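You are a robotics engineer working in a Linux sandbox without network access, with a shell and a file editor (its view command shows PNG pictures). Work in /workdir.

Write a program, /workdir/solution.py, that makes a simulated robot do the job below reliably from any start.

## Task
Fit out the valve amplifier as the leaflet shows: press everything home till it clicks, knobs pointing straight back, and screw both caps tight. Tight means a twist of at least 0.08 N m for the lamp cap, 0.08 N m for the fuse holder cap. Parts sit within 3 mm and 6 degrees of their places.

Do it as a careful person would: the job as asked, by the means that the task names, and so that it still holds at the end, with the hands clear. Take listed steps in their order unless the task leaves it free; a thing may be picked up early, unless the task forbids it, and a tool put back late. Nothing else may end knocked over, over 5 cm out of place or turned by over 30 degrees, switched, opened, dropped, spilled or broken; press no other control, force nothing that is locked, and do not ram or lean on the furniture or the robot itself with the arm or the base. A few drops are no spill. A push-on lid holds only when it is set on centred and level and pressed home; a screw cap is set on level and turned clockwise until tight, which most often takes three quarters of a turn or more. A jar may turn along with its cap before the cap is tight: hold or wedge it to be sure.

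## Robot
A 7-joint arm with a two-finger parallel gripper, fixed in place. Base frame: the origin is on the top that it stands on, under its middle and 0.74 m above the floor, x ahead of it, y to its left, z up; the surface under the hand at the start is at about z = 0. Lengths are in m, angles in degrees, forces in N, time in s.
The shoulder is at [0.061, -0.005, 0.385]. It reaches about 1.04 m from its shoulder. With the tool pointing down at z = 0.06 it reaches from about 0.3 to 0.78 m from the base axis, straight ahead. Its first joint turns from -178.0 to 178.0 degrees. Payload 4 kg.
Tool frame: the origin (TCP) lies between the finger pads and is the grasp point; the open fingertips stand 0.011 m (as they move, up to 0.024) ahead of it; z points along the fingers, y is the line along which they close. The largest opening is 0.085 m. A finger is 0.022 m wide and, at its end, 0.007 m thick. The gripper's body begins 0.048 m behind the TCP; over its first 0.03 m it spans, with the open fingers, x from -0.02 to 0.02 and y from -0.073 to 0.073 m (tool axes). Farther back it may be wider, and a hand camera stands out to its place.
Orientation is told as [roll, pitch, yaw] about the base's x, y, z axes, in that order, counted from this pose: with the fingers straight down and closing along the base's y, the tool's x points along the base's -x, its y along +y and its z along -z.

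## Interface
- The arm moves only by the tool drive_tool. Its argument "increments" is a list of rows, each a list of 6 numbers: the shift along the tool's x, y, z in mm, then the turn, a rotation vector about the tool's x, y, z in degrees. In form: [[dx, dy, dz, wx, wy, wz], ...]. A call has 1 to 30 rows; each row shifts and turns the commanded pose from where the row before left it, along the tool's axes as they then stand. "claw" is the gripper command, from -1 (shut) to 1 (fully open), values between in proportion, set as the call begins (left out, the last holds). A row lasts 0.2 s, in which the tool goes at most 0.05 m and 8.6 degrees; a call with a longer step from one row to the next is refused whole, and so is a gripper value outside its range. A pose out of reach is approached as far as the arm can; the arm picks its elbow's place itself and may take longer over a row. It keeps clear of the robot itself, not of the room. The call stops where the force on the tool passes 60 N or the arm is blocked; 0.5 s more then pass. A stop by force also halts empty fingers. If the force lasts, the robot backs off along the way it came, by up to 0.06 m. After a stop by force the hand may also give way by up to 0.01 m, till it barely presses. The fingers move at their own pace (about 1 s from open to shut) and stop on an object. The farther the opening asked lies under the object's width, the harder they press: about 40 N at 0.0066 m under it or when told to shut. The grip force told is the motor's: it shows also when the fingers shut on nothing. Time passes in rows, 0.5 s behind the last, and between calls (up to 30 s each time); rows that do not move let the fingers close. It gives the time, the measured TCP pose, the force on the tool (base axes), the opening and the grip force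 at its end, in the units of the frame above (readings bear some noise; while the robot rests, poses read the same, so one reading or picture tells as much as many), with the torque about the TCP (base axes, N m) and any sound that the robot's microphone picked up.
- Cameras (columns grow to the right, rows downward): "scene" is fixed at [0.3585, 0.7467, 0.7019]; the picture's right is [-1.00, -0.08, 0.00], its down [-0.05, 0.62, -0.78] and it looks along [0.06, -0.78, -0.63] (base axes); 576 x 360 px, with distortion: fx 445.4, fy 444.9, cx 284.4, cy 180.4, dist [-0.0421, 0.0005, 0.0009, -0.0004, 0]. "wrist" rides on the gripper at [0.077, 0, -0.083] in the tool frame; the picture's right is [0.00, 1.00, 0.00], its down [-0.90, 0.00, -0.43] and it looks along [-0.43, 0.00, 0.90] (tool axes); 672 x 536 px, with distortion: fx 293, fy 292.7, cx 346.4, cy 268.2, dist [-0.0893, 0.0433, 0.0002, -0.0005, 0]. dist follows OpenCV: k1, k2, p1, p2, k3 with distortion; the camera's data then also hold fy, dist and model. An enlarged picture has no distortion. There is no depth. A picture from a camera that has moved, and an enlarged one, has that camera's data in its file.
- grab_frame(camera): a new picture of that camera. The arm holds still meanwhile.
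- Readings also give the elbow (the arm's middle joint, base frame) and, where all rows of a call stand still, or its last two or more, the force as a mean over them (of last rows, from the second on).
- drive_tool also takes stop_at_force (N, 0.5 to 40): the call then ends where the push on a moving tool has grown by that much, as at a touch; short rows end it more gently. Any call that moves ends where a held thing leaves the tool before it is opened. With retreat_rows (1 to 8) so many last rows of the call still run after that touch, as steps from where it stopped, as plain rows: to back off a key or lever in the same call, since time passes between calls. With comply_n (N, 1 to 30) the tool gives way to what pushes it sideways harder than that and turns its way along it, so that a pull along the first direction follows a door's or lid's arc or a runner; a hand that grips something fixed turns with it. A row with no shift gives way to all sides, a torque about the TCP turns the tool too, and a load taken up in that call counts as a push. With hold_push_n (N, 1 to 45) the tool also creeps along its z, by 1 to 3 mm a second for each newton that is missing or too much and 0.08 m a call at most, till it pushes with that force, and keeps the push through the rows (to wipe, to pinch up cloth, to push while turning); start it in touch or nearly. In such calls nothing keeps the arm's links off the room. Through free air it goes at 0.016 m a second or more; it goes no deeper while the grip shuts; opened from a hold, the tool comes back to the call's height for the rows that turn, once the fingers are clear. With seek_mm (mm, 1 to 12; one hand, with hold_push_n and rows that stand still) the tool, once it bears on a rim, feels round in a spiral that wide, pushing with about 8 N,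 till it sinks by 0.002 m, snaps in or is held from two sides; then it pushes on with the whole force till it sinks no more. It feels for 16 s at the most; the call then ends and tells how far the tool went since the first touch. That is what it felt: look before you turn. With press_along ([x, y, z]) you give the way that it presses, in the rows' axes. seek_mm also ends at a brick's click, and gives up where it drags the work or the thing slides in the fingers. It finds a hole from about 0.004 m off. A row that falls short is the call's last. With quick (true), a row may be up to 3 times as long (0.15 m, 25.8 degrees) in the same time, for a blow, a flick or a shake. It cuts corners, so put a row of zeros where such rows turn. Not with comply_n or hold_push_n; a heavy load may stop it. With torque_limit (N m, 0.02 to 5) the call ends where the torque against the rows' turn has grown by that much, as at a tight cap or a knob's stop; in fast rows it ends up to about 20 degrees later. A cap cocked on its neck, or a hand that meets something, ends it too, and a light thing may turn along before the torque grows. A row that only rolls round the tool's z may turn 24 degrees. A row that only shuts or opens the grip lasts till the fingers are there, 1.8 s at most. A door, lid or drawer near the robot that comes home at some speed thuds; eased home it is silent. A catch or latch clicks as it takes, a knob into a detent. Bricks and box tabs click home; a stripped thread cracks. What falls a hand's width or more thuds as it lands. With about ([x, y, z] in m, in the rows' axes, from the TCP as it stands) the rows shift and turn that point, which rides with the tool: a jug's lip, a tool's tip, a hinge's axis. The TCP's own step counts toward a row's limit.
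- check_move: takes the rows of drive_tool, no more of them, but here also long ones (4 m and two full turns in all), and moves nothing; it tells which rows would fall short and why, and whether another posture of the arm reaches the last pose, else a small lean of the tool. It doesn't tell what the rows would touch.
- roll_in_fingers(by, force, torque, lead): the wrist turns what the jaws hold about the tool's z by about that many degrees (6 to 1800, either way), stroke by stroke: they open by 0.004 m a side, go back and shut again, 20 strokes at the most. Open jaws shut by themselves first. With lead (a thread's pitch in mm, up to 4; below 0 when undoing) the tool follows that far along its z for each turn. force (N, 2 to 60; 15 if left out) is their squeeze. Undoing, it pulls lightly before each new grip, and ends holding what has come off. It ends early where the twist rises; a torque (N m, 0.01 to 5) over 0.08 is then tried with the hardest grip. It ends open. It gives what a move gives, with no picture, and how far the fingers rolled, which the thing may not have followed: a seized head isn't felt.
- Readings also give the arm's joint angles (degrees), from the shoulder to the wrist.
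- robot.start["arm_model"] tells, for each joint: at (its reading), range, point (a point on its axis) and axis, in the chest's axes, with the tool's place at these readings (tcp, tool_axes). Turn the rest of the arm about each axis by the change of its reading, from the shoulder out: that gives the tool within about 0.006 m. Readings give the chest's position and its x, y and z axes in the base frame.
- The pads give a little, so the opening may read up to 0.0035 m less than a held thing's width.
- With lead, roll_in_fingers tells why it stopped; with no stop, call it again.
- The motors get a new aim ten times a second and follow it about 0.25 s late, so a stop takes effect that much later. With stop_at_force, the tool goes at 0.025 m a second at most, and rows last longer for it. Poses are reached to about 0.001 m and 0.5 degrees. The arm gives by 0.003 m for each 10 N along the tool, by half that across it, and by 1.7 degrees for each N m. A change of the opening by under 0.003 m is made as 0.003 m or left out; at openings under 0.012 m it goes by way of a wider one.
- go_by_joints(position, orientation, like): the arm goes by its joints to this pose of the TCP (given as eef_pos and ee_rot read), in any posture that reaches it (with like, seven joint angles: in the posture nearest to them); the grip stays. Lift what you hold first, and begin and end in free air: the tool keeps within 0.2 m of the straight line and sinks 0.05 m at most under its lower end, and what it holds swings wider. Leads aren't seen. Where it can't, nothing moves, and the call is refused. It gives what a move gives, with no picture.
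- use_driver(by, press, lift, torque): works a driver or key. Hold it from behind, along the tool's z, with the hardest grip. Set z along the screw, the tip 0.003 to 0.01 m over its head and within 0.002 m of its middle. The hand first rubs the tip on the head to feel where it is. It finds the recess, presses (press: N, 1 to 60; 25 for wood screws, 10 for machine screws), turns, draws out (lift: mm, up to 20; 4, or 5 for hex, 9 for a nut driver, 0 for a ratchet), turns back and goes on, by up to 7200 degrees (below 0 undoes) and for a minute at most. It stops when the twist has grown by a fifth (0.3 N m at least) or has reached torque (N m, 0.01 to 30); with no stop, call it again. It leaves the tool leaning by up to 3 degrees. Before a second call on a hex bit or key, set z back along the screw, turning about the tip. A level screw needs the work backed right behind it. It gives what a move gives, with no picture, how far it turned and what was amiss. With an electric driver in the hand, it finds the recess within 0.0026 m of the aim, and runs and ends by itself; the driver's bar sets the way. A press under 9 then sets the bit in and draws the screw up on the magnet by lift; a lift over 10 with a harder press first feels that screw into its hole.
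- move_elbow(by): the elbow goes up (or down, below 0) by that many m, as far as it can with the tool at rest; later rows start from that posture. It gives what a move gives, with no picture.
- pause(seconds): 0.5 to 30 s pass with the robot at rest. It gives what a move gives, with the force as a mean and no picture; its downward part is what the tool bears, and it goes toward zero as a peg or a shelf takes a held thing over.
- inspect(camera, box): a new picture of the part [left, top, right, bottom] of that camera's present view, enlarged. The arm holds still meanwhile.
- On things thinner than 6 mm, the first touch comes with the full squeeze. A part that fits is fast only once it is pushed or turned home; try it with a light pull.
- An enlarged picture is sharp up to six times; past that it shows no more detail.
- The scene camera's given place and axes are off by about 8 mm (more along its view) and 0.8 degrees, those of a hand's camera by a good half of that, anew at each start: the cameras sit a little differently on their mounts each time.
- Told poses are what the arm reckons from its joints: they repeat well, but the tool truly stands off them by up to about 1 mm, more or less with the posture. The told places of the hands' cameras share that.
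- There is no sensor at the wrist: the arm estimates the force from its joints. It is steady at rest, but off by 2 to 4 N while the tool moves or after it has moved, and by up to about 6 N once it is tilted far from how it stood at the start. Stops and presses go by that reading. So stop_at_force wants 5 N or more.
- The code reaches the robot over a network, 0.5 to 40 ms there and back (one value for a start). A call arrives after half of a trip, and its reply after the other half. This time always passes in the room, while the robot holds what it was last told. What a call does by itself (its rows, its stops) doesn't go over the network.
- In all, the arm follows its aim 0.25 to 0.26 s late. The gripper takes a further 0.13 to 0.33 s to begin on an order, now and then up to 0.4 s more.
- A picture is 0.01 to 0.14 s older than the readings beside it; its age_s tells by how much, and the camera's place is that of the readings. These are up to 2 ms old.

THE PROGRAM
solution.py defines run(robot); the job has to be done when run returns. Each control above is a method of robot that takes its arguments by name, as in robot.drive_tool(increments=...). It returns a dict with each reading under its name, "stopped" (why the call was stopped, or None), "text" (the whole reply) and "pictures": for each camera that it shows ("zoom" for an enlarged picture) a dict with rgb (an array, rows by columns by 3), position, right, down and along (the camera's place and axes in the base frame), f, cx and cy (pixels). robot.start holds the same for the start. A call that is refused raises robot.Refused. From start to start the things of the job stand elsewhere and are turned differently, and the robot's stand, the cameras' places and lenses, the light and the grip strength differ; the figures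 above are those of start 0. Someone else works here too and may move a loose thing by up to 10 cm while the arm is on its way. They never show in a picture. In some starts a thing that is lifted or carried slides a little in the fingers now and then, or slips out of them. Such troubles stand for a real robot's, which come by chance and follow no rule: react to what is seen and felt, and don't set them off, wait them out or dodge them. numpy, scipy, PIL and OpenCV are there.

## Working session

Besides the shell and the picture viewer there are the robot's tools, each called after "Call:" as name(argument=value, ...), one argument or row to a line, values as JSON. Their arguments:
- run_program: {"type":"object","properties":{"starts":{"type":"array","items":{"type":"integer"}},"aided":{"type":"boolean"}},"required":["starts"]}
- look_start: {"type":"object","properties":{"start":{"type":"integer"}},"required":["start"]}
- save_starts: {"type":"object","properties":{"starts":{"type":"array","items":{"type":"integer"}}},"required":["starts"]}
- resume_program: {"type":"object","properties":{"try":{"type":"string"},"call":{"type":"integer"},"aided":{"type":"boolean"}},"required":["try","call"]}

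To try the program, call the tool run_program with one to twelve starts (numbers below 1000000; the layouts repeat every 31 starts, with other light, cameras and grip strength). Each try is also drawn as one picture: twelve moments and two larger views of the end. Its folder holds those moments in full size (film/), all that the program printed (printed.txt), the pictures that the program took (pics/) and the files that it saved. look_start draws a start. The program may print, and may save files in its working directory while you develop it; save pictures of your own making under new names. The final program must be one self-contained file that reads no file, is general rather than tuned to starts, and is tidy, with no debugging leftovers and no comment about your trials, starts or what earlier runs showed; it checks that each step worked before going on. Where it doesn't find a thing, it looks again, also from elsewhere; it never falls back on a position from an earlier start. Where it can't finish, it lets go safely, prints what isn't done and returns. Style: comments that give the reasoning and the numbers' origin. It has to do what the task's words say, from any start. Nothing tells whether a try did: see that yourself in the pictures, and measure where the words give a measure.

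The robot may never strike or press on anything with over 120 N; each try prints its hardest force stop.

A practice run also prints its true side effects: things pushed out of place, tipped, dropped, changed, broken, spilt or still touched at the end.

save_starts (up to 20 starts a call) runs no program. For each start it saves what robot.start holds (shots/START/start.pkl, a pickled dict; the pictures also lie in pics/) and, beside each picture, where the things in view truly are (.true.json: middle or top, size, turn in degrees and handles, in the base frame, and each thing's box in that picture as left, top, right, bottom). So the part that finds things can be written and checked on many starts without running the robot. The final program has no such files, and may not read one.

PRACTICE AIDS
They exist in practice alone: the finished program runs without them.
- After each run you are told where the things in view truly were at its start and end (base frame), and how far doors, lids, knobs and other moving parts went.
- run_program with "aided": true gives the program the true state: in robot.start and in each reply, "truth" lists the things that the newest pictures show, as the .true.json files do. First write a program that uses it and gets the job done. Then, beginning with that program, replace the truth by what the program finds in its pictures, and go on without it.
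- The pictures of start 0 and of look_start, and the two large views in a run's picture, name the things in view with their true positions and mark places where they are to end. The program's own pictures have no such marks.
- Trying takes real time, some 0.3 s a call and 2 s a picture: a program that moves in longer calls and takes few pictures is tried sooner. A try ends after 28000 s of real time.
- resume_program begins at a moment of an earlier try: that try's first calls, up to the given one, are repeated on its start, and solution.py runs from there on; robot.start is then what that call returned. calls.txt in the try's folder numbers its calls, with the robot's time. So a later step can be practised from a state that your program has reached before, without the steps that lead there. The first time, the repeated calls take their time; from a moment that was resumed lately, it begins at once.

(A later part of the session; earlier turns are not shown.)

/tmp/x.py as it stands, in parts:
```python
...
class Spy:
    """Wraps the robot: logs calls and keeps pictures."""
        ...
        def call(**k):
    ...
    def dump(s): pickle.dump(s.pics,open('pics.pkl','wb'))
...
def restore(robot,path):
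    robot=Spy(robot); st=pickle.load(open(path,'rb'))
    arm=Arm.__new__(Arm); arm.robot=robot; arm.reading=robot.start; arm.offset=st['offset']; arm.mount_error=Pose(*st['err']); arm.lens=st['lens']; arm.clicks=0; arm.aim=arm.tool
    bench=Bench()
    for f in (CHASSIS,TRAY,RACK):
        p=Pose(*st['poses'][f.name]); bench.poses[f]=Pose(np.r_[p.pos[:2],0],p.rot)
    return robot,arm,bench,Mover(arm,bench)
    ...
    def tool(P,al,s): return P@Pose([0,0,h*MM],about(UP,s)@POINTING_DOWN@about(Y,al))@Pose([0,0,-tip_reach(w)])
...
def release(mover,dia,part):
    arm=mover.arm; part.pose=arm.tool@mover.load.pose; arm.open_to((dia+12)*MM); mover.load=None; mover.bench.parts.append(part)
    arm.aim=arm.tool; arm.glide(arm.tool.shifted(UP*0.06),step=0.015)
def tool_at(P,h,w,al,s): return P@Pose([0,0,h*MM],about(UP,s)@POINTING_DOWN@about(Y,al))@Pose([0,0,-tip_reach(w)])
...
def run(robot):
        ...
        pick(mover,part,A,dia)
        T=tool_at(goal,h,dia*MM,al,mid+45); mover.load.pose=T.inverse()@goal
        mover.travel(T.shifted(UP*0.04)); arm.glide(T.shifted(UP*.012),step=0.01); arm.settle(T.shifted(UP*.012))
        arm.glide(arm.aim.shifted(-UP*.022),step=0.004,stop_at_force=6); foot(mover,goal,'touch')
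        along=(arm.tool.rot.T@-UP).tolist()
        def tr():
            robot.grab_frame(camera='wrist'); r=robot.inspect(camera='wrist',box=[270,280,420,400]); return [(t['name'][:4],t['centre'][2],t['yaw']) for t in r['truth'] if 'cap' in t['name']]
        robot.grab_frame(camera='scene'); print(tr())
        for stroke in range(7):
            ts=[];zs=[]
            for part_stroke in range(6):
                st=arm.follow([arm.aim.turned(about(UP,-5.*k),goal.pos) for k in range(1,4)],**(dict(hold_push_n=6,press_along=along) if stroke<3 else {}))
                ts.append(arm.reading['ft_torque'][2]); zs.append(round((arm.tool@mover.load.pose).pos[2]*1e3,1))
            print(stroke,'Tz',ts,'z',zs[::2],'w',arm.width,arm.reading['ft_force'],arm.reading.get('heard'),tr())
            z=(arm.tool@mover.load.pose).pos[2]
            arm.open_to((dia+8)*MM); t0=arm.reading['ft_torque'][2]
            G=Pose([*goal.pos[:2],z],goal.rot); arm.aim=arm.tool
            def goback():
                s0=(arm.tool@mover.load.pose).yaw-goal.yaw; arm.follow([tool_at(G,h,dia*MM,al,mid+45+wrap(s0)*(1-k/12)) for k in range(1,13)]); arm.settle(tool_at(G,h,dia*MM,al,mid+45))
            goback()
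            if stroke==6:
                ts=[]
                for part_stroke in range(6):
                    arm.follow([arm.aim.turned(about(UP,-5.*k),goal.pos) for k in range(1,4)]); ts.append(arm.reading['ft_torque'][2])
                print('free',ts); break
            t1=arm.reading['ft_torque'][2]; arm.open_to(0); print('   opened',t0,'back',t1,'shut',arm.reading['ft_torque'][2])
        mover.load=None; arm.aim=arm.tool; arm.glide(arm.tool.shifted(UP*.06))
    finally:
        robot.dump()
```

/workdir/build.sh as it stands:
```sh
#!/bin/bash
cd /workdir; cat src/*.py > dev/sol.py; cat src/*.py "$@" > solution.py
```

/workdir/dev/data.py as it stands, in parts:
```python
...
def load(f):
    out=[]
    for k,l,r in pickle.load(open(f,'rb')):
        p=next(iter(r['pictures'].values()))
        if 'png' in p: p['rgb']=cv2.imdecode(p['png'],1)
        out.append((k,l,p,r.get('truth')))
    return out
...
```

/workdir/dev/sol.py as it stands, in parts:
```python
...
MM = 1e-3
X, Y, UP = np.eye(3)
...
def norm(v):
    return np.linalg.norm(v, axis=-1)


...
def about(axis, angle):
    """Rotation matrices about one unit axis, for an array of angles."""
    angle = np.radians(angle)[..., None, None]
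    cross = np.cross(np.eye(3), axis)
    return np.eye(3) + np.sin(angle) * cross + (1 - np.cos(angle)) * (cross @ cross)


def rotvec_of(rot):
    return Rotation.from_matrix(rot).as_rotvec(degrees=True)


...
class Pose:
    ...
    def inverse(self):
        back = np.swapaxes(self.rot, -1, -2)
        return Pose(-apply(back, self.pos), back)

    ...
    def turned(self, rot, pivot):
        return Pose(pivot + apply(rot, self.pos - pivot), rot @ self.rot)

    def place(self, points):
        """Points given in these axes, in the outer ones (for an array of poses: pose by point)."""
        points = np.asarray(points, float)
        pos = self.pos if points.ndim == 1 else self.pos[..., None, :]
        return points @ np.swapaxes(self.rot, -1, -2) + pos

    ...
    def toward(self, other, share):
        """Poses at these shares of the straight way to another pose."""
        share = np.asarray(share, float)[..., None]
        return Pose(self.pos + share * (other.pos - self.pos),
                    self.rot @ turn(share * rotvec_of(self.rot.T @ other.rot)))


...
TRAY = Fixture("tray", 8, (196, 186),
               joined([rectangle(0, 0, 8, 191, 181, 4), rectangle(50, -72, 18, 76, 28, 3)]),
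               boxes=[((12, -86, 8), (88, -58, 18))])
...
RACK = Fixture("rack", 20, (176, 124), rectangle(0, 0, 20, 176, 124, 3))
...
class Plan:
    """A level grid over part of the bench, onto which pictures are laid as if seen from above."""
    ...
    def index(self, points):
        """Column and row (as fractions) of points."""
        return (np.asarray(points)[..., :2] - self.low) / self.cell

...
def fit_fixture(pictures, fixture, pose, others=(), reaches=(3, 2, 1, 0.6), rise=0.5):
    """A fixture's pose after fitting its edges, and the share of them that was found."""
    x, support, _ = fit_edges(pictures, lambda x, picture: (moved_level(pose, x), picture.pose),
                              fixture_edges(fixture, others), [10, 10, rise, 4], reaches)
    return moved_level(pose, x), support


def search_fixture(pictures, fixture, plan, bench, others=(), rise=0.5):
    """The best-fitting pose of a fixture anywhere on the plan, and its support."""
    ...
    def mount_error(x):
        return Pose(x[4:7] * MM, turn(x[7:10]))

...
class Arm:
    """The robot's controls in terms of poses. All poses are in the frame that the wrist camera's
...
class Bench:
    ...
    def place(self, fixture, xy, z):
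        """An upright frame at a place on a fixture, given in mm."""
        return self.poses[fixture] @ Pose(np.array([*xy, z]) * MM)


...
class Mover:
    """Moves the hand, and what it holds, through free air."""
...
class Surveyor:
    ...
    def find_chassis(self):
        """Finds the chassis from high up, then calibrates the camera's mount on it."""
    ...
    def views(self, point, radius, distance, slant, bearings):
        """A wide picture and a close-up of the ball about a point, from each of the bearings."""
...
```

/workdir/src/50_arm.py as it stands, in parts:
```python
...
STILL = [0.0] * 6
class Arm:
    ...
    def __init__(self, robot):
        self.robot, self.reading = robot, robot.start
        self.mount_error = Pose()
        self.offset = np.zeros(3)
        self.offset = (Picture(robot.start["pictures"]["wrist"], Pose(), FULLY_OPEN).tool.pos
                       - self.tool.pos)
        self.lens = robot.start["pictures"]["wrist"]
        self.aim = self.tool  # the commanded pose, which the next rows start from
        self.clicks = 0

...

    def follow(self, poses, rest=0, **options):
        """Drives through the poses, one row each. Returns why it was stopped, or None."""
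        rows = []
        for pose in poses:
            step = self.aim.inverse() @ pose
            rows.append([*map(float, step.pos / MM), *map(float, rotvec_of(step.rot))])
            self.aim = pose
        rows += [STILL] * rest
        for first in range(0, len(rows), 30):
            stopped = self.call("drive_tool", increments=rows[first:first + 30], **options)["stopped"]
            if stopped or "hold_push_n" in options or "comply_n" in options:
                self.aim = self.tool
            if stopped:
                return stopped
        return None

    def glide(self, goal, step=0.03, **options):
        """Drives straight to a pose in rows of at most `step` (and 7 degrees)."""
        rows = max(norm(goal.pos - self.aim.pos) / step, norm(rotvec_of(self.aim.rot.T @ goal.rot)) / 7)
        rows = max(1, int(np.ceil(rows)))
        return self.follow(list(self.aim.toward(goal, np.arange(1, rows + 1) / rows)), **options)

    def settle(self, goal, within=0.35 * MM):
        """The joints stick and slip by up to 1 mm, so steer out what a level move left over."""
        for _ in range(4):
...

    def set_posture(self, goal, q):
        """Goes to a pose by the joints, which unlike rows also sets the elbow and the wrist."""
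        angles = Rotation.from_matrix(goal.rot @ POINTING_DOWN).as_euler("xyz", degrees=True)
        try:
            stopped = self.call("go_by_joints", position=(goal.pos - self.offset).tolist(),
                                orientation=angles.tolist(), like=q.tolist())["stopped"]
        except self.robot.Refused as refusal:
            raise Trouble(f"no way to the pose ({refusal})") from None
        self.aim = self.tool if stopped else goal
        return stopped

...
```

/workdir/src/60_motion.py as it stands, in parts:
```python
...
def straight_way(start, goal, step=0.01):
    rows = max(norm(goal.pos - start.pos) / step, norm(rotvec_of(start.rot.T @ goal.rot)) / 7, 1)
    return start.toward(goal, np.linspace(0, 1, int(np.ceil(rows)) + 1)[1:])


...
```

Call:
resume_program(
  try="008_start29",
  call=52,
  aided=true,
)

```text
start 29: the program ran to its end; ended at 382 s after 276 calls; force stops 0; side effects: none; picture: runs/012_start29/film.png
truly, at the start (base frame, m): amplifier chassis middle [0.28, 0.21, 0.057], turned -90.0 degrees; preamp valve middle [0.238, 0.582, 0.041], turned -90.0 degrees; valve shield middle [0.51, -0.083, 0.014], turned -8.0 degrees; preamp valve middle [0.238, 0.522, 0.041], turned -90.0 degrees; preamp valve middle [0.238, 0.462, 0.041], turned -90.0 degrees; valve shield middle [0.348, -0.18, 0.039], turned -90.0 degrees; power valve middle [0.3, 0.582, 0.05], turned -90.0 degrees; power valve middle [0.3, 0.522, 0.05], turned -90.0 degrees; rectifier valve middle [0.3, 0.462, 0.055], turned -90.0 degrees; amplifier knob middle [0.298, -0.047, 0.017], turned -70.0 degrees; amplifier knob middle [0.298, -0.109, 0.017], turned -125.0 degrees; amplifier knob middle [0.298, -0.171, 0.017], turned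 -40.0 degrees; amplifier knob middle [0.255, -0.059, 0.017], turned -100.0 degrees; amplifier knob middle [0.255, -0.121, 0.017], turned -60.0 degrees; amplifier knob middle [0.255, -0.183, 0.017], turned -145.0 degrees; lamp cap middle [0.21, -0.045, 0.023], turned -90.0 degrees
truly, at the end (base frame, m): amplifier chassis middle [0.28, 0.21, 0.057], turned -90.0 degrees; preamp valve middle [0.238, 0.582, 0.041], turned -90.0 degrees; valve shield middle [0.51, -0.083, 0.014], turned -8.0 degrees; preamp valve middle [0.238, 0.522, 0.041], turned -90.0 degrees; preamp valve middle [0.238, 0.462, 0.041], turned -90.0 degrees; power valve middle [0.3, 0.582, 0.05], turned -90.0 degrees; power valve middle [0.3, 0.522, 0.05], turned -90.0 degrees; rectifier valve middle [0.3, 0.462, 0.055], turned -90.0 degrees; amplifier knob middle [0.298, -0.047, 0.017], turned -70.0 degrees; amplifier knob middle [0.255, -0.059, 0.017], turned -100.0 degrees; amplifier knob middle [0.255, -0.121, 0.017], turned -60.0 degrees; amplifier knob middle [0.255, -0.183, 0.017], turned -145.0 degrees; lamp cap middle [0.212, 0.095, 0.075], turned 168.0 degrees; fuse holder cap middle [0.212, 0.048, 0.08], turned 101.0 degrees; knob board middle [0.28, -0.115, 0.01], turned -90.0 degrees; amplifier leaflet middle [0.549, 0.247, 0.133], turned -92.0 degrees
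e', 0.081, 95.0)]
   opened 0.11 back 0.03 shut 0.01
3 Tz [0.09, 0.18, 0.1, 0.16, 0.21, 0.15] z [np.float64(71.0), np.float64(71.0), np.float64(70.7)] w 0.0208 [-0.1, -4.4, 1.0] None [('lamp', 0.023, -90.0), ('fuse', 0.081, 5.0)]
   opened 0.07 back 0.13 shut 0.04
4 Tz [0.19, 0.14, 0.2, 0.16, 0.22, 0.15] z [np.float64(70.8), np.float64(70.8), np.float64(70.7)] w 0.0208 [-0.6, -2.3, 0.6] None [('lamp', 0.023, -90.0), ('fuse', 0.08, -85.0)]
   opened 0.05 back 0.14 shut -0.04
5 Tz [0.1, 0.18, 0.14, 0.08, 0.12, -0.02] z [np.float64(71.0), np.float64(70.8), np.float64(70.5)] w 0.0208 [-3.8, 0.6, 0.1] None [('lamp', 0.023, -90.0), ('fuse', 0.08, -171.0)]
   opened -0.03 back 0.03 shut 0.07
6 Tz [0.14, 0.17, 0.11, 0.2, 0.06, 0.06] z [np.float64(70.5), np.float64(70.3), np.float64(70.3)] w 0.0208 [-5.4, -0.3, 0.3] None [('lamp', 0.023, -90.0), ('fuse', 0.08, 101.0)]
free [0.02, 0.03, 0.12, -0.03, 0.11, 0.06]
touch foot dx -0.2 dy -0.3 z 60.3 F [0.4, -1.8, 0.6] w 22.1
[('lamp', 0.076, 3.0)]
0 Tz [0.17, 0.12, 0.14, 0.08, 0.03, 0.09] z [np.float64(60.3), np.float64(60.1), np.float64(59.8)] w 0.0221 [-0.2, 3.5, 6.3] None [('lamp', 0.076, -87.0), ('fuse', 0.08, 101.0)]
   opened 0.1 back 0.08 shut 0.1
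1 Tz [0.01, 0.21, 0.15, 0.03, 0.03, 0.11] z [np.float64(59.6), np.float64(59.5), np.float64(59.3)] w 0.0221 [-0.5, 3.2, 6.2] None [('lamp', 0.076, -178.0), ('fuse', 0.08, 101.0)]
   opened 0.13 back 0.04 shut 0.02
2 Tz [0.06, -0.06, 0.09, 0.0, 0.19, 0.07] z [np.float64(59.2), np.float64(59.0), np.float64(59.0)] w 0.0221 [-0.2, 2.5, 6.4] None [('lamp', 0.076, 92.0), ('fuse', 0.08, 101.0)]
   opened 0.09 back 0.01 shut 0.0
3 Tz [0.06, 0.08, 0.23, 0.28, 0.05, 0.16] z [np.float64(59.0), np.float64(59.1), np.float64(58.8)] w 0.0221 [-5.2, 1.9, 0.5] None [('lamp', 0.075, 3.0), ('fuse', 0.08, 101.0)]
   opened 0.13 back -0.02 shut -0.01
4 Tz [0.01, 0.17, 0.23, 0.16, -0.04, 0.22] z [np.float64(58.8), np.float64(58.7), np.float64(58.5)] w 0.0221 [-6.3, -7.3, 0.8] None [('lamp', 0.075, -87.0), ('fuse', 0.08, 101.0)]
   opened -0.04 back 0.02 shut 0.04
5 Tz [0.06, 0.05, 0.16, 0.21, 0.22, 0.2] z [np.float64(57.9), np.float64(57.8), np.float64(57.8)] w 0.0225 [-1.0, -15.9, -0.3] None [('lamp', 0.075, -177.0), ('fuse', 0.08, 101.0)]
   opened -0.03 back 0.17 shut 0.16
6 Tz [0.13, 0.24, 0.1, 0.24, 0.35, 0.25] z [np.float64(57.8), np.float64(58.0), np.float64(57.4)] w 0.0229 [3.0, -19.0, 3.1] None [('lamp', 0.075, 104.0), ('fuse', 0.08, 101.0)]
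free [0.04, 0.17, 0.04, 0.27, 0.11, 0.07]
```

```bash
cd /workdir; cat runs/012_start29/printed.txt | head -20
```

```text
plan fuse alpha -22.0 225.0 195.0 cost 2.75
touch foot dx -0.4 dy 0.5 z 52.3 F [-1.4, 0.1, 0.2] w 6.1
touch foot dx -0.4 dy -0.3 z 70.8 F [0.1, -1.2, 1.4] w 20.8
[]
0 Tz [0.15, 0.09, 0.23, 0.16, 0.21, 0.15] z [np.float64(70.7), np.float64(70.8), np.float64(70.6)] w 0.0208 [-2.9, -2.5, 6.8] None [('lamp', 0.023, -90.0), ('fuse', 0.081, -86.0)]
   opened 0.17 back 0.02 shut -0.02
1 Tz [0.1, 0.19, 0.25, 0.03, 0.18, 0.2] z [np.float64(71.0), np.float64(70.8), np.float64(70.7)] w 0.0208 [-0.1, -1.5, 4.1] None [('lamp', 0.023, -90.0), ('fuse', 0.081, -176.0)]
   opened 0.15 back 0.1 shut 0.08
2 Tz [0.04, 0.24, 0.22, 0.05, 0.12, 0.11] z [np.float64(71.1), np.float64(71.1), np.float64(71.0)] w 0.0208 [-1.9, 0.3, 5.2] None [('lamp', 0.023, -90.0), ('fuse', 0.081, 95.0)]
   opened 0.11 back 0.03 shut 0.01
3 Tz [0.09, 0.18, 0.1, 0.16, 0.21, 0.15] z [np.float64(71.0), np.float64(71.0), np.float64(70.7)] w 0.0208 [-0.1, -4.4, 1.0] None [('lamp', 0.023, -90.0), ('fuse', 0.081, 5.0)]
   opened 0.07 back 0.13 shut 0.04
4 Tz [0.19, 0.14, 0.2, 0.16, 0.22, 0.15] z [np.float64(70.8), np.float64(70.8), np.float64(70.7)] w 0.0208 [-0.6, -2.3, 0.6] None [('lamp', 0.023, -90.0), ('fuse', 0.08, -85.0)]
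   opened 0.05 back 0.14 shut -0.04
5 Tz [0.1, 0.18, 0.14, 0.08, 0.12, -0.02] z [np.float64(71.0), np.float64(70.8), np.float64(70.5)] w 0.0208 [-3.8, 0.6, 0.1] None [('lamp', 0.023, -90.0), ('fuse', 0.08, -171.0)]
   opened -0.03 back 0.03 shut 0.07
6 Tz [0.14, 0.17, 0.11, 0.2, 0.06, 0.06] z [np.float64(70.5), np.float64(70.3), np.float64(70.3)] w 0.0208 [-5.4, -0.3, 0.3] None [('lamp', 0.023, -90.0), ('fuse', 0.08, 101.0)]
free [0.02, 0.03, 0.12, -0.03, 0.11, 0.06]
touch foot dx -0.2 dy -0.3 z 60.3 F [0.4, -1.8, 0.6] w 22.1
[('lamp', 0.076, 3.0)]
```

```bash
cd /workdir && python3 - <<'EOF'
s=open('src/50_arm.py').read()
s=s.replace("        self.aim = self.tool  # the commanded pose, which the next rows start from\n","")
a=s.index("    def follow("); b=s.index("    def set_posture")
s=s[:a]+'''    def follow(self, poses, rest=0, **options):
        """Drives through the poses, one row each. Returns why it was stopped, or None.
        Rows count from the measured pose, so whatever the last move left over is made up."""
        steps = [a.inverse() @ b for a, b in zip([self.tool, *poses], poses)]
        rows = [[*map(float, step.pos / MM), *map(float, rotvec_of(step.rot))] for step in steps]
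        rows += [STILL] * rest
        for first in range(0, len(rows), 30):
            stopped = self.call("drive_tool", increments=rows[first:first + 30], **options)["stopped"]
            if stopped:
                return stopped
        return None

    def glide(self, goal, step=0.03, **options):
        """Drives straight to a pose in rows of at most `step`."""
        return self.follow(list(straight_way(self.tool, goal, step)), **options)

    def settle(self, goal, within=0.35 * MM):
        """The joints stick and slip by up to 1 mm, so steer out what a move left over."""
        for _ in range(4):
            if norm((goal.pos - self.tool.pos) * [1, 1, 0.5]) < within:
                break
            self.follow([self.tool.toward(goal, 0.8)], rest=1)

'''+s[b:]
s=s.replace("        self.aim = self.tool if stopped else goal\n","")
open('src/50_arm.py','w').write(s)
s=open('src/60_motion.py').read().replace("arm.aim","arm.tool"); open('src/60_motion.py','w').write(s)
import re
s=open('dev/exp.py').read().replace("; arm.aim=arm.tool","").replace("arm.aim=arm.tool; ","").replace("arm.aim","arm.tool"); open('dev/exp.py','w').write(s)
s=open('dev/e4.py').read().replace("; arm.aim=arm.tool","").replace("arm.aim=arm.tool; ","").replace("arm.aim","arm.tool")
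s=s.replace("range(7):","range(11):").replace("stroke==6","stroke==10").replace("if stroke<3 else","if stroke<2 else").replace("zs.append(round(","zs.append(round(float(").replace("*1e3,1))","*1e3),1))")
s=s.replace("""            for part_stroke in range(6):
                st=arm.follow([arm.tool.turned(about(UP,-5.*k),goal.pos) for k in range(1,4)],""","""            N=1 if stroke<5 else 6; T0=arm.tool; heard=[]
            for part_stroke in range(N):
                st=arm.follow([T0.turned(about(UP,-5.*(k+part_stroke*18//N)),goal.pos) for k in range(1,18//N+1)],""")
s=s.replace("ts.append(arm.reading['ft_torque'][2]); zs","heard+=[arm.reading['heard']] if arm.reading.get('heard') else []; ts.append(arm.reading['ft_torque'][2]); zs").replace("arm.reading.get('heard'),tr())","heard,tr())")
s=s.replace("            z=(arm.tool@mover.load.pose).pos[2]\n","            if stroke==0: z=(arm.tool@mover.load.pose).pos[2]\n")
open('dev/e4.py','w').write(s)
EOF
cat dev/tools.py dev/exp.py dev/e4.py > /tmp/x.py; ./build.sh /tmp/x.py
```

```text
(no output)
```

Call:
resume_program(
  try="008_start29",
  call=52,
  aided=true,
)

```text
start 29: the program ran to its end; ended at 466 s after 329 calls; force stops 0; side effects: none; picture: runs/013_start29/film.png
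truly, at the start (base frame, m): amplifier chassis middle [0.28, 0.21, 0.057], turned -90.0 degrees; preamp valve middle [0.238, 0.582, 0.041], turned -90.0 degrees; valve shield middle [0.51, -0.083, 0.014], turned -8.0 degrees; preamp valve middle [0.238, 0.522, 0.041], turned -90.0 degrees; preamp valve middle [0.238, 0.462, 0.041], turned -90.0 degrees; valve shield middle [0.348, -0.18, 0.039], turned -90.0 degrees; power valve middle [0.3, 0.582, 0.05], turned -90.0 degrees; power valve middle [0.3, 0.522, 0.05], turned -90.0 degrees; rectifier valve middle [0.3, 0.462, 0.055], turned -90.0 degrees; amplifier knob middle [0.298, -0.047, 0.017], turned -70.0 degrees; amplifier knob middle [0.298, -0.109, 0.017], turned -125.0 degrees; amplifier knob middle [0.298, -0.171, 0.017], turned -40.0 degrees; amplifier knob middle [0.255, -0.059, 0.017], turned -100.0 degrees; amplifier knob middle [0.255, -0.121, 0.017], turned -60.0 degrees; amplifier knob middle [0.255, -0.183, 0.017], turned -145.0 degrees; lamp cap middle [0.21, -0.045, 0.023], turned -90.0 degrees
truly, at the end (base frame, m): amplifier chassis middle [0.28, 0.21, 0.057], turned -90.0 degrees; preamp valve middle [0.238, 0.582, 0.041], turned -90.0 degrees; valve shield middle [0.51, -0.083, 0.014], turned -8.0 degrees; preamp valve middle [0.238, 0.522, 0.041], turned -90.0 degrees; preamp valve middle [0.238, 0.462, 0.041], turned -90.0 degrees; power valve middle [0.3, 0.582, 0.05], turned -90.0 degrees; power valve middle [0.3, 0.522, 0.05], turned -90.0 degrees; rectifier valve middle [0.3, 0.462, 0.055], turned -90.0 degrees; amplifier knob middle [0.298, -0.047, 0.017], turned -70.0 degrees; amplifier knob middle [0.255, -0.059, 0.017], turned -100.0 degrees; amplifier knob middle [0.255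, -0.121, 0.017], turned -60.0 degrees; amplifier knob middle [0.255, -0.183, 0.017], turned -145.0 degrees; lamp cap middle [0.212, 0.095, 0.074], turned 93.0 degrees; fuse holder cap middle [0.212, 0.048, 0.079], turned 106.0 degrees; knob board middle [0.28, -0.115, 0.01], turned -90.0 degrees; amplifier leaflet middle [0.549, 0.247, 0.133], turned -92.0 degrees
18] z [70.9, 70.9, 71.0] w 0.0208 [-2.9, 0.8, 0.0] [] [('lamp', 0.023, -90.0), ('fuse', 0.08, 9.0)]
   opened 0.15 back -0.03 shut 0.03
8 Tz [-0.06, -0.06, -0.09, 0.25, -0.05, 0.16] z [70.7, 70.7, 70.6] w 0.0208 [-3.1, -2.9, -4.7] [] [('lamp', 0.023, -90.0), ('fuse', 0.079, -78.0)]
   opened 0.17 back -0.05 shut 0.02
9 Tz [0.11, 0.04, 0.13, -0.02, 0.21, 0.33] z [70.9, 70.8, 70.7] w 0.0204 [-0.8, -3.9, 0.2] [] [('lamp', 0.023, -90.0), ('fuse', 0.079, -164.0)]
   opened 0.26 back -0.02 shut 0.01
10 Tz [0.14, 0.1, 0.08, 0.12, -0.05, 0.14] z [71.0, 70.9, 70.7] w 0.0204 [-2.5, 1.3, 0.1] [] [('lamp', 0.023, -90.0), ('fuse', 0.079, 106.0)]
free [0.13, 0.04, 0.09, 0.14, 0.04, -0.05]
touch foot dx -0.3 dy 0.1 z 61.4 F [0.7, -1.4, 1.3] w 22.1
[('lamp', 0.076, 3.0)]
0 Tz [0.02] z [61.3] w 0.0221 [-1.4, -2.3, 6.3] [] [('lamp', 0.076, -87.0), ('fuse', 0.079, 106.0)]
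   opened 0.0 back 0.2 shut -0.05
1 Tz [0.18] z [61.2] w 0.0221 [0.0, 0.4, 3.6] [] [('lamp', 0.076, -177.0), ('fuse', 0.079, 106.0)]
   opened 0.17 back 0.07 shut 0.15
2 Tz [-0.04] z [60.9] w 0.0221 [-3.0, 2.9, -0.2] [] [('lamp', 0.076, 93.0), ('fuse', 0.079, 106.0)]
   opened 0.08 back 0.19 shut 0.16
3 Tz [0.21] z [61.1] w 0.0225 [-2.5, 3.5, 2.3] [] [('lamp', 0.075, 3.0), ('fuse', 0.079, 106.0)]
   opened 0.12 back 0.1 shut 0.11
4 Tz [0.07] z [61.1] w 0.0221 [-1.8, 3.7, 1.8] [] [('lamp', 0.075, -87.0), ('fuse', 0.079, 106.0)]
   opened 0.04 back 0.06 shut 0.0
5 Tz [0.06, 0.06, 0.13, 0.02, 0.06, 0.23] z [61.3, 61.3, 61.4] w 0.0221 [-3.9, -4.0, 1.0] [] [('lamp', 0.075, -177.0), ('fuse', 0.079, 106.0)]
   opened 0.06 back 0.15 shut 0.14
6 Tz [0.08, 0.16, 0.12, 0.1, 0.07, 0.18] z [61.2, 61.1, 61.0] w 0.0221 [-4.7, -0.3, -0.9] [] [('lamp', 0.075, 92.0), ('fuse', 0.079, 106.0)]
   opened 0.13 back 0.06 shut 0.05
7 Tz [0.07, 0.3, 0.09, 0.11, 0.17, 0.17] z [61.4, 61.3, 61.2] w 0.0221 [-1.6, -2.0, 0.3] [] [('lamp', 0.074, 3.0), ('fuse', 0.079, 106.0)]
   opened 0.02 back -0.02 shut 0.11
8 Tz [0.07, 0.07, 0.02, 0.07, 0.07, 0.14] z [61.3, 61.3, 61.2] w 0.0221 [-5.2, 0.2, 0.4] [] [('lamp', 0.074, -87.0), ('fuse', 0.079, 106.0)]
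   opened 0.09 back 0.18 shut 0.15
9 Tz [0.09, 0.05, 0.08, 0.18, 0.19, 0.25] z [61.5, 61.5, 61.5] w 0.0221 [-3.9, -2.9, -0.1] [] [('lamp', 0.074, -177.0), ('fuse', 0.079, 106.0)]
   opened 0.16 back 0.11 shut 0.02
10 Tz [0.19, 0.25, 0.23, 0.13, 0.1, 0.1] z [61.2, 60.9, 61.0] w 0.0221 [-5.2, -3.1, 0.1] [] [('lamp', 0.074, 93.0), ('fuse', 0.079, 106.0)]
free [0.05, 0.16, 0.08, 0.17, -0.02, 0.12]
```

```bash
cd /workdir; cat runs/013_start29/printed.txt | head -32
```

```text
plan fuse alpha -22.0 225.0 195.0 cost 2.75
touch foot dx -0.1 dy -0.3 z 52.7 F [0.0, -0.2, 0.6] w 6.1
touch foot dx -0.1 dy 0.3 z 71.1 F [0.9, -0.8, 0.3] w 20.8
[]
0 Tz [0.1] z [70.8] w 0.0208 [-2.1, -1.7, 6.7] [] [('lamp', 0.023, -90.0), ('fuse', 0.081, -86.0)]
   opened 0.08 back 0.05 shut -0.05
1 Tz [-0.01] z [70.3] w 0.0208 [-3.0, -0.7, 4.6] [] [('lamp', 0.023, -90.0), ('fuse', 0.081, -176.0)]
   opened -0.05 back 0.08 shut 0.09
2 Tz [0.05] z [70.6] w 0.0208 [-3.3, -0.9, 0.2] [] [('lamp', 0.023, -90.0), ('fuse', 0.081, 94.0)]
   opened 0.17 back 0.03 shut 0.04
3 Tz [0.07] z [69.9] w 0.0208 [-2.5, 3.2, -0.1] [] [('lamp', 0.023, -90.0), ('fuse', 0.081, 4.0)]
   opened 0.03 back 0.12 shut 0.09
4 Tz [0.21] z [70.5] w 0.0208 [-1.3, -5.9, 0.7] [] [('lamp', 0.023, -90.0), ('fuse', 0.08, -85.0)]
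   opened 0.09 back 0.09 shut 0.16
5 Tz [0.1, -0.01, 0.19, 0.11, 0.08, 0.11] z [70.5, 70.5, 70.3] w 0.0208 [-4.0, 0.0, 0.6] [] [('lamp', 0.023, -90.0), ('fuse', 0.08, -174.0)]
   opened 0.07 back 0.14 shut 0.06
6 Tz [0.07, -0.08, -0.02, 0.15, 0.07, 0.03] z [71.6, 71.7, 71.6] w 0.0208 [-4.6, 3.4, 1.2] [] [('lamp', 0.023, -90.0), ('fuse', 0.08, 99.0)]
   opened 0.09 back 0.12 shut 0.12
7 Tz [0.03, 0.04, 0.13, 0.21, 0.14, 0.18] z [70.9, 70.9, 71.0] w 0.0208 [-2.9, 0.8, 0.0] [] [('lamp', 0.023, -90.0), ('fuse', 0.08, 9.0)]
   opened 0.15 back -0.03 shut 0.03
8 Tz [-0.06, -0.06, -0.09, 0.25, -0.05, 0.16] z [70.7, 70.7, 70.6] w 0.0208 [-3.1, -2.9, -4.7] [] [('lamp', 0.023, -90.0), ('fuse', 0.079, -78.0)]
   opened 0.17 back -0.05 shut 0.02
9 Tz [0.11, 0.04, 0.13, -0.02, 0.21, 0.33] z [70.9, 70.8, 70.7] w 0.0204 [-0.8, -3.9, 0.2] [] [('lamp', 0.023, -90.0), ('fuse', 0.079, -164.0)]
   opened 0.26 back -0.02 shut 0.01
10 Tz [0.14, 0.1, 0.08, 0.12, -0.05, 0.14] z [71.0, 70.9, 70.7] w 0.0204 [-2.5, 1.3, 0.1] [] [('lamp', 0.023, -90.0), ('fuse', 0.079, 106.0)]
free [0.13, 0.04, 0.09, 0.14, 0.04, -0.05]
touch foot dx -0.3 dy 0.1 z 61.4 F [0.7, -1.4, 1.3] w 22.1
[('lamp', 0.076, 3.0)]
0 Tz [0.02] z [61.3] w 0.0221 [-1.4, -2.3, 6.3] [] [('lamp', 0.076, -87.0), ('fuse', 0.079, 106.0)]
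   opened 0.0 back 0.2 shut -0.05
1 Tz [0.18] z [61.2] w 0.0221 [0.0, 0.4, 3.6] [] [('lamp', 0.076, -177.0), ('fuse', 0.079, 106.0)]
   opened 0.17 back 0.07 shut 0.15
```

```bash
cd /workdir && python3 - <<'EOF'
s=open('dev/e4.py').read()
s=s.replace("range(11):","range(22):").replace("stroke==10","stroke==21").replace("N=1 if stroke<5 else 6","N=1 if stroke<10 else 3")
s=s.replace("; print('   opened',t0,'back',t1,'shut',arm.reading['ft_torque'][2])","").replace("; arm.settle(tool_at(G,h,dia*MM,al,mid+45))","; arm.settle(tool_at(G,h,dia*MM,al,mid+45),0.6*MM)")
s=s.replace("heard,tr())","heard,[t for t in tr() if t[0][0]==name[0]] if stroke>7 else '')").replace("r=robot.inspect(camera='wrist',box=[270,280,420,400]);","").replace("robot.grab_frame(camera='wrist');","r=robot.grab_frame(camera='wrist');")
s=s.replace("            if stroke==0: z=","            if stroke>0: z-=0.00015\n            if stroke==0: z=")
open('dev/e4.py','w').write(s)
EOF
cat dev/tools.py dev/exp.py dev/e4.py > /tmp/x.py; ./build.sh /tmp/x.py
```

```text
(no output)
```

Call:
resume_program(
  try="008_start29",
  call=52,
  aided=true,
)

```text
start 29: the program ran to its end; ended at 650 s after 365 calls; force stops 0; side effects: none; picture: runs/014_start29/film.png
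truly, at the start (base frame, m): amplifier chassis middle [0.28, 0.21, 0.057], turned -90.0 degrees; preamp valve middle [0.238, 0.582, 0.041], turned -90.0 degrees; valve shield middle [0.51, -0.083, 0.014], turned -8.0 degrees; preamp valve middle [0.238, 0.522, 0.041], turned -90.0 degrees; preamp valve middle [0.238, 0.462, 0.041], turned -90.0 degrees; valve shield middle [0.348, -0.18, 0.039], turned -90.0 degrees; power valve middle [0.3, 0.582, 0.05], turned -90.0 degrees; power valve middle [0.3, 0.522, 0.05], turned -90.0 degrees; rectifier valve middle [0.3, 0.462, 0.055], turned -90.0 degrees; amplifier knob middle [0.298, -0.047, 0.017], turned -70.0 degrees; amplifier knob middle [0.298, -0.109, 0.017], turned -125.0 degrees; amplifier knob middle [0.298, -0.171, 0.017], turned -40.0 degrees; amplifier knob middle [0.255, -0.059, 0.017], turned -100.0 degrees; amplifier knob middle [0.255, -0.121, 0.017], turned -60.0 degrees; amplifier knob middle [0.255, -0.183, 0.017], turned -145.0 degrees; lamp cap middle [0.21, -0.045, 0.023], turned -90.0 degrees
truly, at the end (base frame, m): amplifier chassis middle [0.28, 0.21, 0.057], turned -90.0 degrees; mains fuse middle [0.212, 0.048, 0.068], turned -30.0 degrees; preamp valve middle [0.238, 0.582, 0.041], turned -90.0 degrees; valve shield middle [0.51, -0.083, 0.014], turned -8.0 degrees; preamp valve middle [0.238, 0.522, 0.041], turned -90.0 degrees; valve shield middle [0.384, -0.002, 0.014], turned 88.0 degrees; preamp valve middle [0.238, 0.462, 0.041], turned -90.0 degrees; valve shield middle [0.348, -0.18, 0.039], turned -90.0 degrees; power valve middle [0.3, 0.582, 0.05], turned -90.0 degrees; power valve middle [0.3, 0.522, 0.05], turned -90.0 degrees; rectifier valve middle [0.3, 0.462,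 0.055], turned -90.0 degrees; amplifier knob middle [0.298, -0.047, 0.017], turned -70.0 degrees; amplifier knob middle [0.298, -0.109, 0.017], turned -125.0 degrees; amplifier knob middle [0.298, -0.171, 0.017], turned -40.0 degrees; amplifier knob middle [0.255, -0.059, 0.017], turned -100.0 degrees; amplifier knob middle [0.255, -0.121, 0.017], turned -60.0 degrees
 [69.5] w 0.0208 [-0.6, 2.9, 1.5] [] []
9 Tz [0.27] z [69.1] w 0.0208 [-5.4, -3.7, 1.3] [] []
10 Tz [0.01, -0.14, 0.11] z [69.5, 69.2] w 0.0204 [-3.4, 0.1, 1.1] [] []
11 Tz [0.07, 0.03, 0.1] z [69.9, 69.9] w 0.0204 [-3.3, -0.8, 0.6] [] []
12 Tz [0.33, 0.38, 0.41] z [69.4, 69.0] w 0.0208 [1.2, 0.7, 1.3] [] []
13 Tz [0.31, 0.4, 0.51] z [69.7, 69.4] w 0.0208 [-0.5, -0.5, 0.3] [] []
14 Tz [0.48, 0.43, 0.42] z [68.9, 69.0] w 0.0208 [0.2, -0.9, 0.1] [] []
15 Tz [0.4, 0.41, 0.46] z [68.7, 68.4] w 0.0208 [-0.6, -2.4, 0.0] [] []
16 Tz [0.3, 0.27, 0.38] z [69.4, 69.1] w 0.0208 [-0.3, -2.4, 0.0] [] []
17 Tz [0.26, 0.34, 0.44] z [68.3, 68.1] w 0.0208 [0.4, 0.2, -0.4] [] []
18 Tz [0.35, 0.41, 0.34] z [68.3, 67.9] w 0.0208 [-0.7, -2.1, 0.4] [] []
19 Tz [0.35, 0.49, 0.19] z [68.5, 68.0] w 0.0208 [-1.3, 0.8, 0.4] [] []
20 Tz [0.45, 0.18, 0.27] z [68.0, 67.9] w 0.0208 [-2.4, 2.6, -2.9] [] []
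21 Tz [0.15, 0.46, 0.37] z [68.3, 67.7] w 0.0208 [-0.9, -0.9, 0.8] [] []
free [0.11, 0.08, 0.24, 0.06, 0.13, -0.02]
touch foot dx -0.3 dy 0.1 z 61.2 F [-1.0, 0.5, 2.0] w 22.1
[]
0 Tz [0.25] z [60.7] w 0.0221 [-1.0, -1.4, 7.4] [] 
1 Tz [0.13] z [59.7] w 0.0221 [0.2, -1.2, 7.3] [] 
2 Tz [0.1] z [60.0] w 0.0225 [-2.1, 4.1, -0.1] [] 
3 Tz [0.09] z [60.7] w 0.0221 [-4.3, -2.0, 2.9] [] 
4 Tz [-0.05] z [60.5] w 0.0221 [-2.1, 3.3, 0.1] [] 
5 Tz [0.01] z [59.8] w 0.0225 [-3.2, 2.5, -0.6] [] 
6 Tz [0.11] z [60.5] w 0.0221 [-1.0, -1.0, 0.4] [] 
7 Tz [-0.01] z [60.1] w 0.0225 [-1.0, 3.5, 0.0] [] 
8 Tz [-0.06] z [59.8] w 0.0221 [-2.2, -2.3, 0.5] [] []
9 Tz [0.06] z [60.0] w 0.0221 [-4.0, 2.4, 1.4] [] []
10 Tz [-0.05, 0.04, 0.16] z [60.3, 60.3] w 0.0221 [-3.5, -2.3, 2.1] [] []
11 Tz [0.1, 0.2, 0.16] z [59.1, 59.0] w 0.0225 [-4.1, -2.0, -0.2] [] []
12 Tz [0.39, 0.23, 0.45] z [59.4, 59.5] w 0.0221 [-0.5, 3.3, -0.3] [] []
13 Tz [0.38, 0.45, 0.57] z [59.4, 59.1] w 0.0221 [-1.9, -0.9, 0.6] [] []
14 Tz [0.37, 0.41, 0.59] z [58.8, 59.0] w 0.0221 [-1.2, -0.7, 0.9] [] []
15 Tz [0.29, 0.3, 0.21] z [59.3, 59.0] w 0.0221 [-3.3, 2.3, 0.1] [] []
16 Tz [0.51, 0.51, 0.4] z [58.3, 58.4] w 0.0221 [0.5, -6.6, 0.4] [] []
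17 Tz [0.44, 0.36, 0.43] z [58.8, 58.5] w 0.0221 [-1.8, -0.5, 0.8] [] []
18 Tz [0.45, 0.45, 0.47] z [58.0, 58.0] w 0.0221 [-1.8, 2.7, -0.5] [] []
19 Tz [0.4, 0.35, 0.53] z [57.9, 58.1] w 0.0221 [-0.7, -2.8, 1.9] [] []
20 Tz [0.4, 0.4, 0.37] z [58.1, 57.9] w 0.0221 [-2.6, 2.1, -1.5] [] []
21 Tz [0.38, 0.48, 0.38] z [57.3, 56.8] w 0.0221 [-2.8, -0.8, 0.2] [] []
free [-0.07, 0.09, 0.18, 0.07, 0.24, 0.04]
```

```bash
cd /workdir; cat runs/014_start29/printed.txt | head -34 | tail -24
```

```text
6 Tz [0.07] z [70.6] w 0.0208 [-2.3, 0.9, 0.3] [] 
7 Tz [0.03] z [69.8] w 0.0208 [-2.6, 2.5, -0.9] [] 
8 Tz [0.1] z [69.5] w 0.0208 [-0.6, 2.9, 1.5] [] []
9 Tz [0.27] z [69.1] w 0.0208 [-5.4, -3.7, 1.3] [] []
10 Tz [0.01, -0.14, 0.11] z [69.5, 69.2] w 0.0204 [-3.4, 0.1, 1.1] [] []
11 Tz [0.07, 0.03, 0.1] z [69.9, 69.9] w 0.0204 [-3.3, -0.8, 0.6] [] []
12 Tz [0.33, 0.38, 0.41] z [69.4, 69.0] w 0.0208 [1.2, 0.7, 1.3] [] []
13 Tz [0.31, 0.4, 0.51] z [69.7, 69.4] w 0.0208 [-0.5, -0.5, 0.3] [] []
14 Tz [0.48, 0.43, 0.42] z [68.9, 69.0] w 0.0208 [0.2, -0.9, 0.1] [] []
15 Tz [0.4, 0.41, 0.46] z [68.7, 68.4] w 0.0208 [-0.6, -2.4, 0.0] [] []
16 Tz [0.3, 0.27, 0.38] z [69.4, 69.1] w 0.0208 [-0.3, -2.4, 0.0] [] []
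17 Tz [0.26, 0.34, 0.44] z [68.3, 68.1] w 0.0208 [0.4, 0.2, -0.4] [] []
18 Tz [0.35, 0.41, 0.34] z [68.3, 67.9] w 0.0208 [-0.7, -2.1, 0.4] [] []
19 Tz [0.35, 0.49, 0.19] z [68.5, 68.0] w 0.0208 [-1.3, 0.8, 0.4] [] []
20 Tz [0.45, 0.18, 0.27] z [68.0, 67.9] w 0.0208 [-2.4, 2.6, -2.9] [] []
21 Tz [0.15, 0.46, 0.37] z [68.3, 67.7] w 0.0208 [-0.9, -0.9, 0.8] [] []
free [0.11, 0.08, 0.24, 0.06, 0.13, -0.02]
touch foot dx -0.3 dy 0.1 z 61.2 F [-1.0, 0.5, 2.0] w 22.1
[]
0 Tz [0.25] z [60.7] w 0.0221 [-1.0, -1.4, 7.4] [] 
1 Tz [0.13] z [59.7] w 0.0221 [0.2, -1.2, 7.3] [] 
2 Tz [0.1] z [60.0] w 0.0225 [-2.1, 4.1, -0.1] [] 
3 Tz [0.09] z [60.7] w 0.0221 [-4.3, -2.0, 2.9] [] 
4 Tz [-0.05] z [60.5] w 0.0221 [-2.1, 3.3, 0.1] [] 
```

```bash
cd /workdir
cat > dev/e5.py <<'EOF'
def run(robot):
    robot=Spy(robot); arm=Arm(robot); bench=Bench(); mover=Mover(arm,bench); sv=Surveyor(mover)
    try:
        robot.tag='chassis'; sv.find_chassis()
        row=bench.row()
        for fx,x,y in ((RACK,-0.312,-0.02),(TRAY,0.325,0.02)):
            robot.tag=fx.name
            p=row.place([x,y,0.015])
            wide,close=sv.views(p,0.125,0.31,19,row.yaw+np.array([45,135,225,315]))
            pose,sup=search_fixture(wide,fx,Plan(p,0.25,0.002),bench.level,rise=0.05)
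            pose,sup2=fit_fixture(close,fx,pose,rise=0.05)
            print(fx.name,round(sup,2),round(sup2,2),len(wide),end='; ')
            bench.poses[fx]=pose
        pickle.dump(dict(offset=arm.offset,err=(arm.mount_error.pos,arm.mount_error.rot),poses={f.name:(p.pos,p.rot) for f,p in bench.poses.items()},lens=arm.lens),open('state.pkl','wb'))
        T={tuple(t['centre']):t for l in robot.pics for t in l[4]}
        lying=[]
        for t in T.values():
            if t['tilt']>20 and all(norm(np.subtract(t['centre'],u['centre']))>0.01 for u in lying): lying.append(t)
        pickle.dump(lying,open('lying.pkl','wb'))
        for i,t in enumerate(sorted(lying,key=lambda t:t['centre'][1])):
            robot.tag='part %s %s'%(t['name'],t['centre'])
            sv.views(np.array(t['centre']),0.05,0.2,24,row.yaw+np.array([30,150,270]))
    finally:
        robot.dump()
EOF
cat dev/tools.py dev/e5.py > /tmp/x.py; ./build.sh /tmp/x.py
```

```text
(no output)
```

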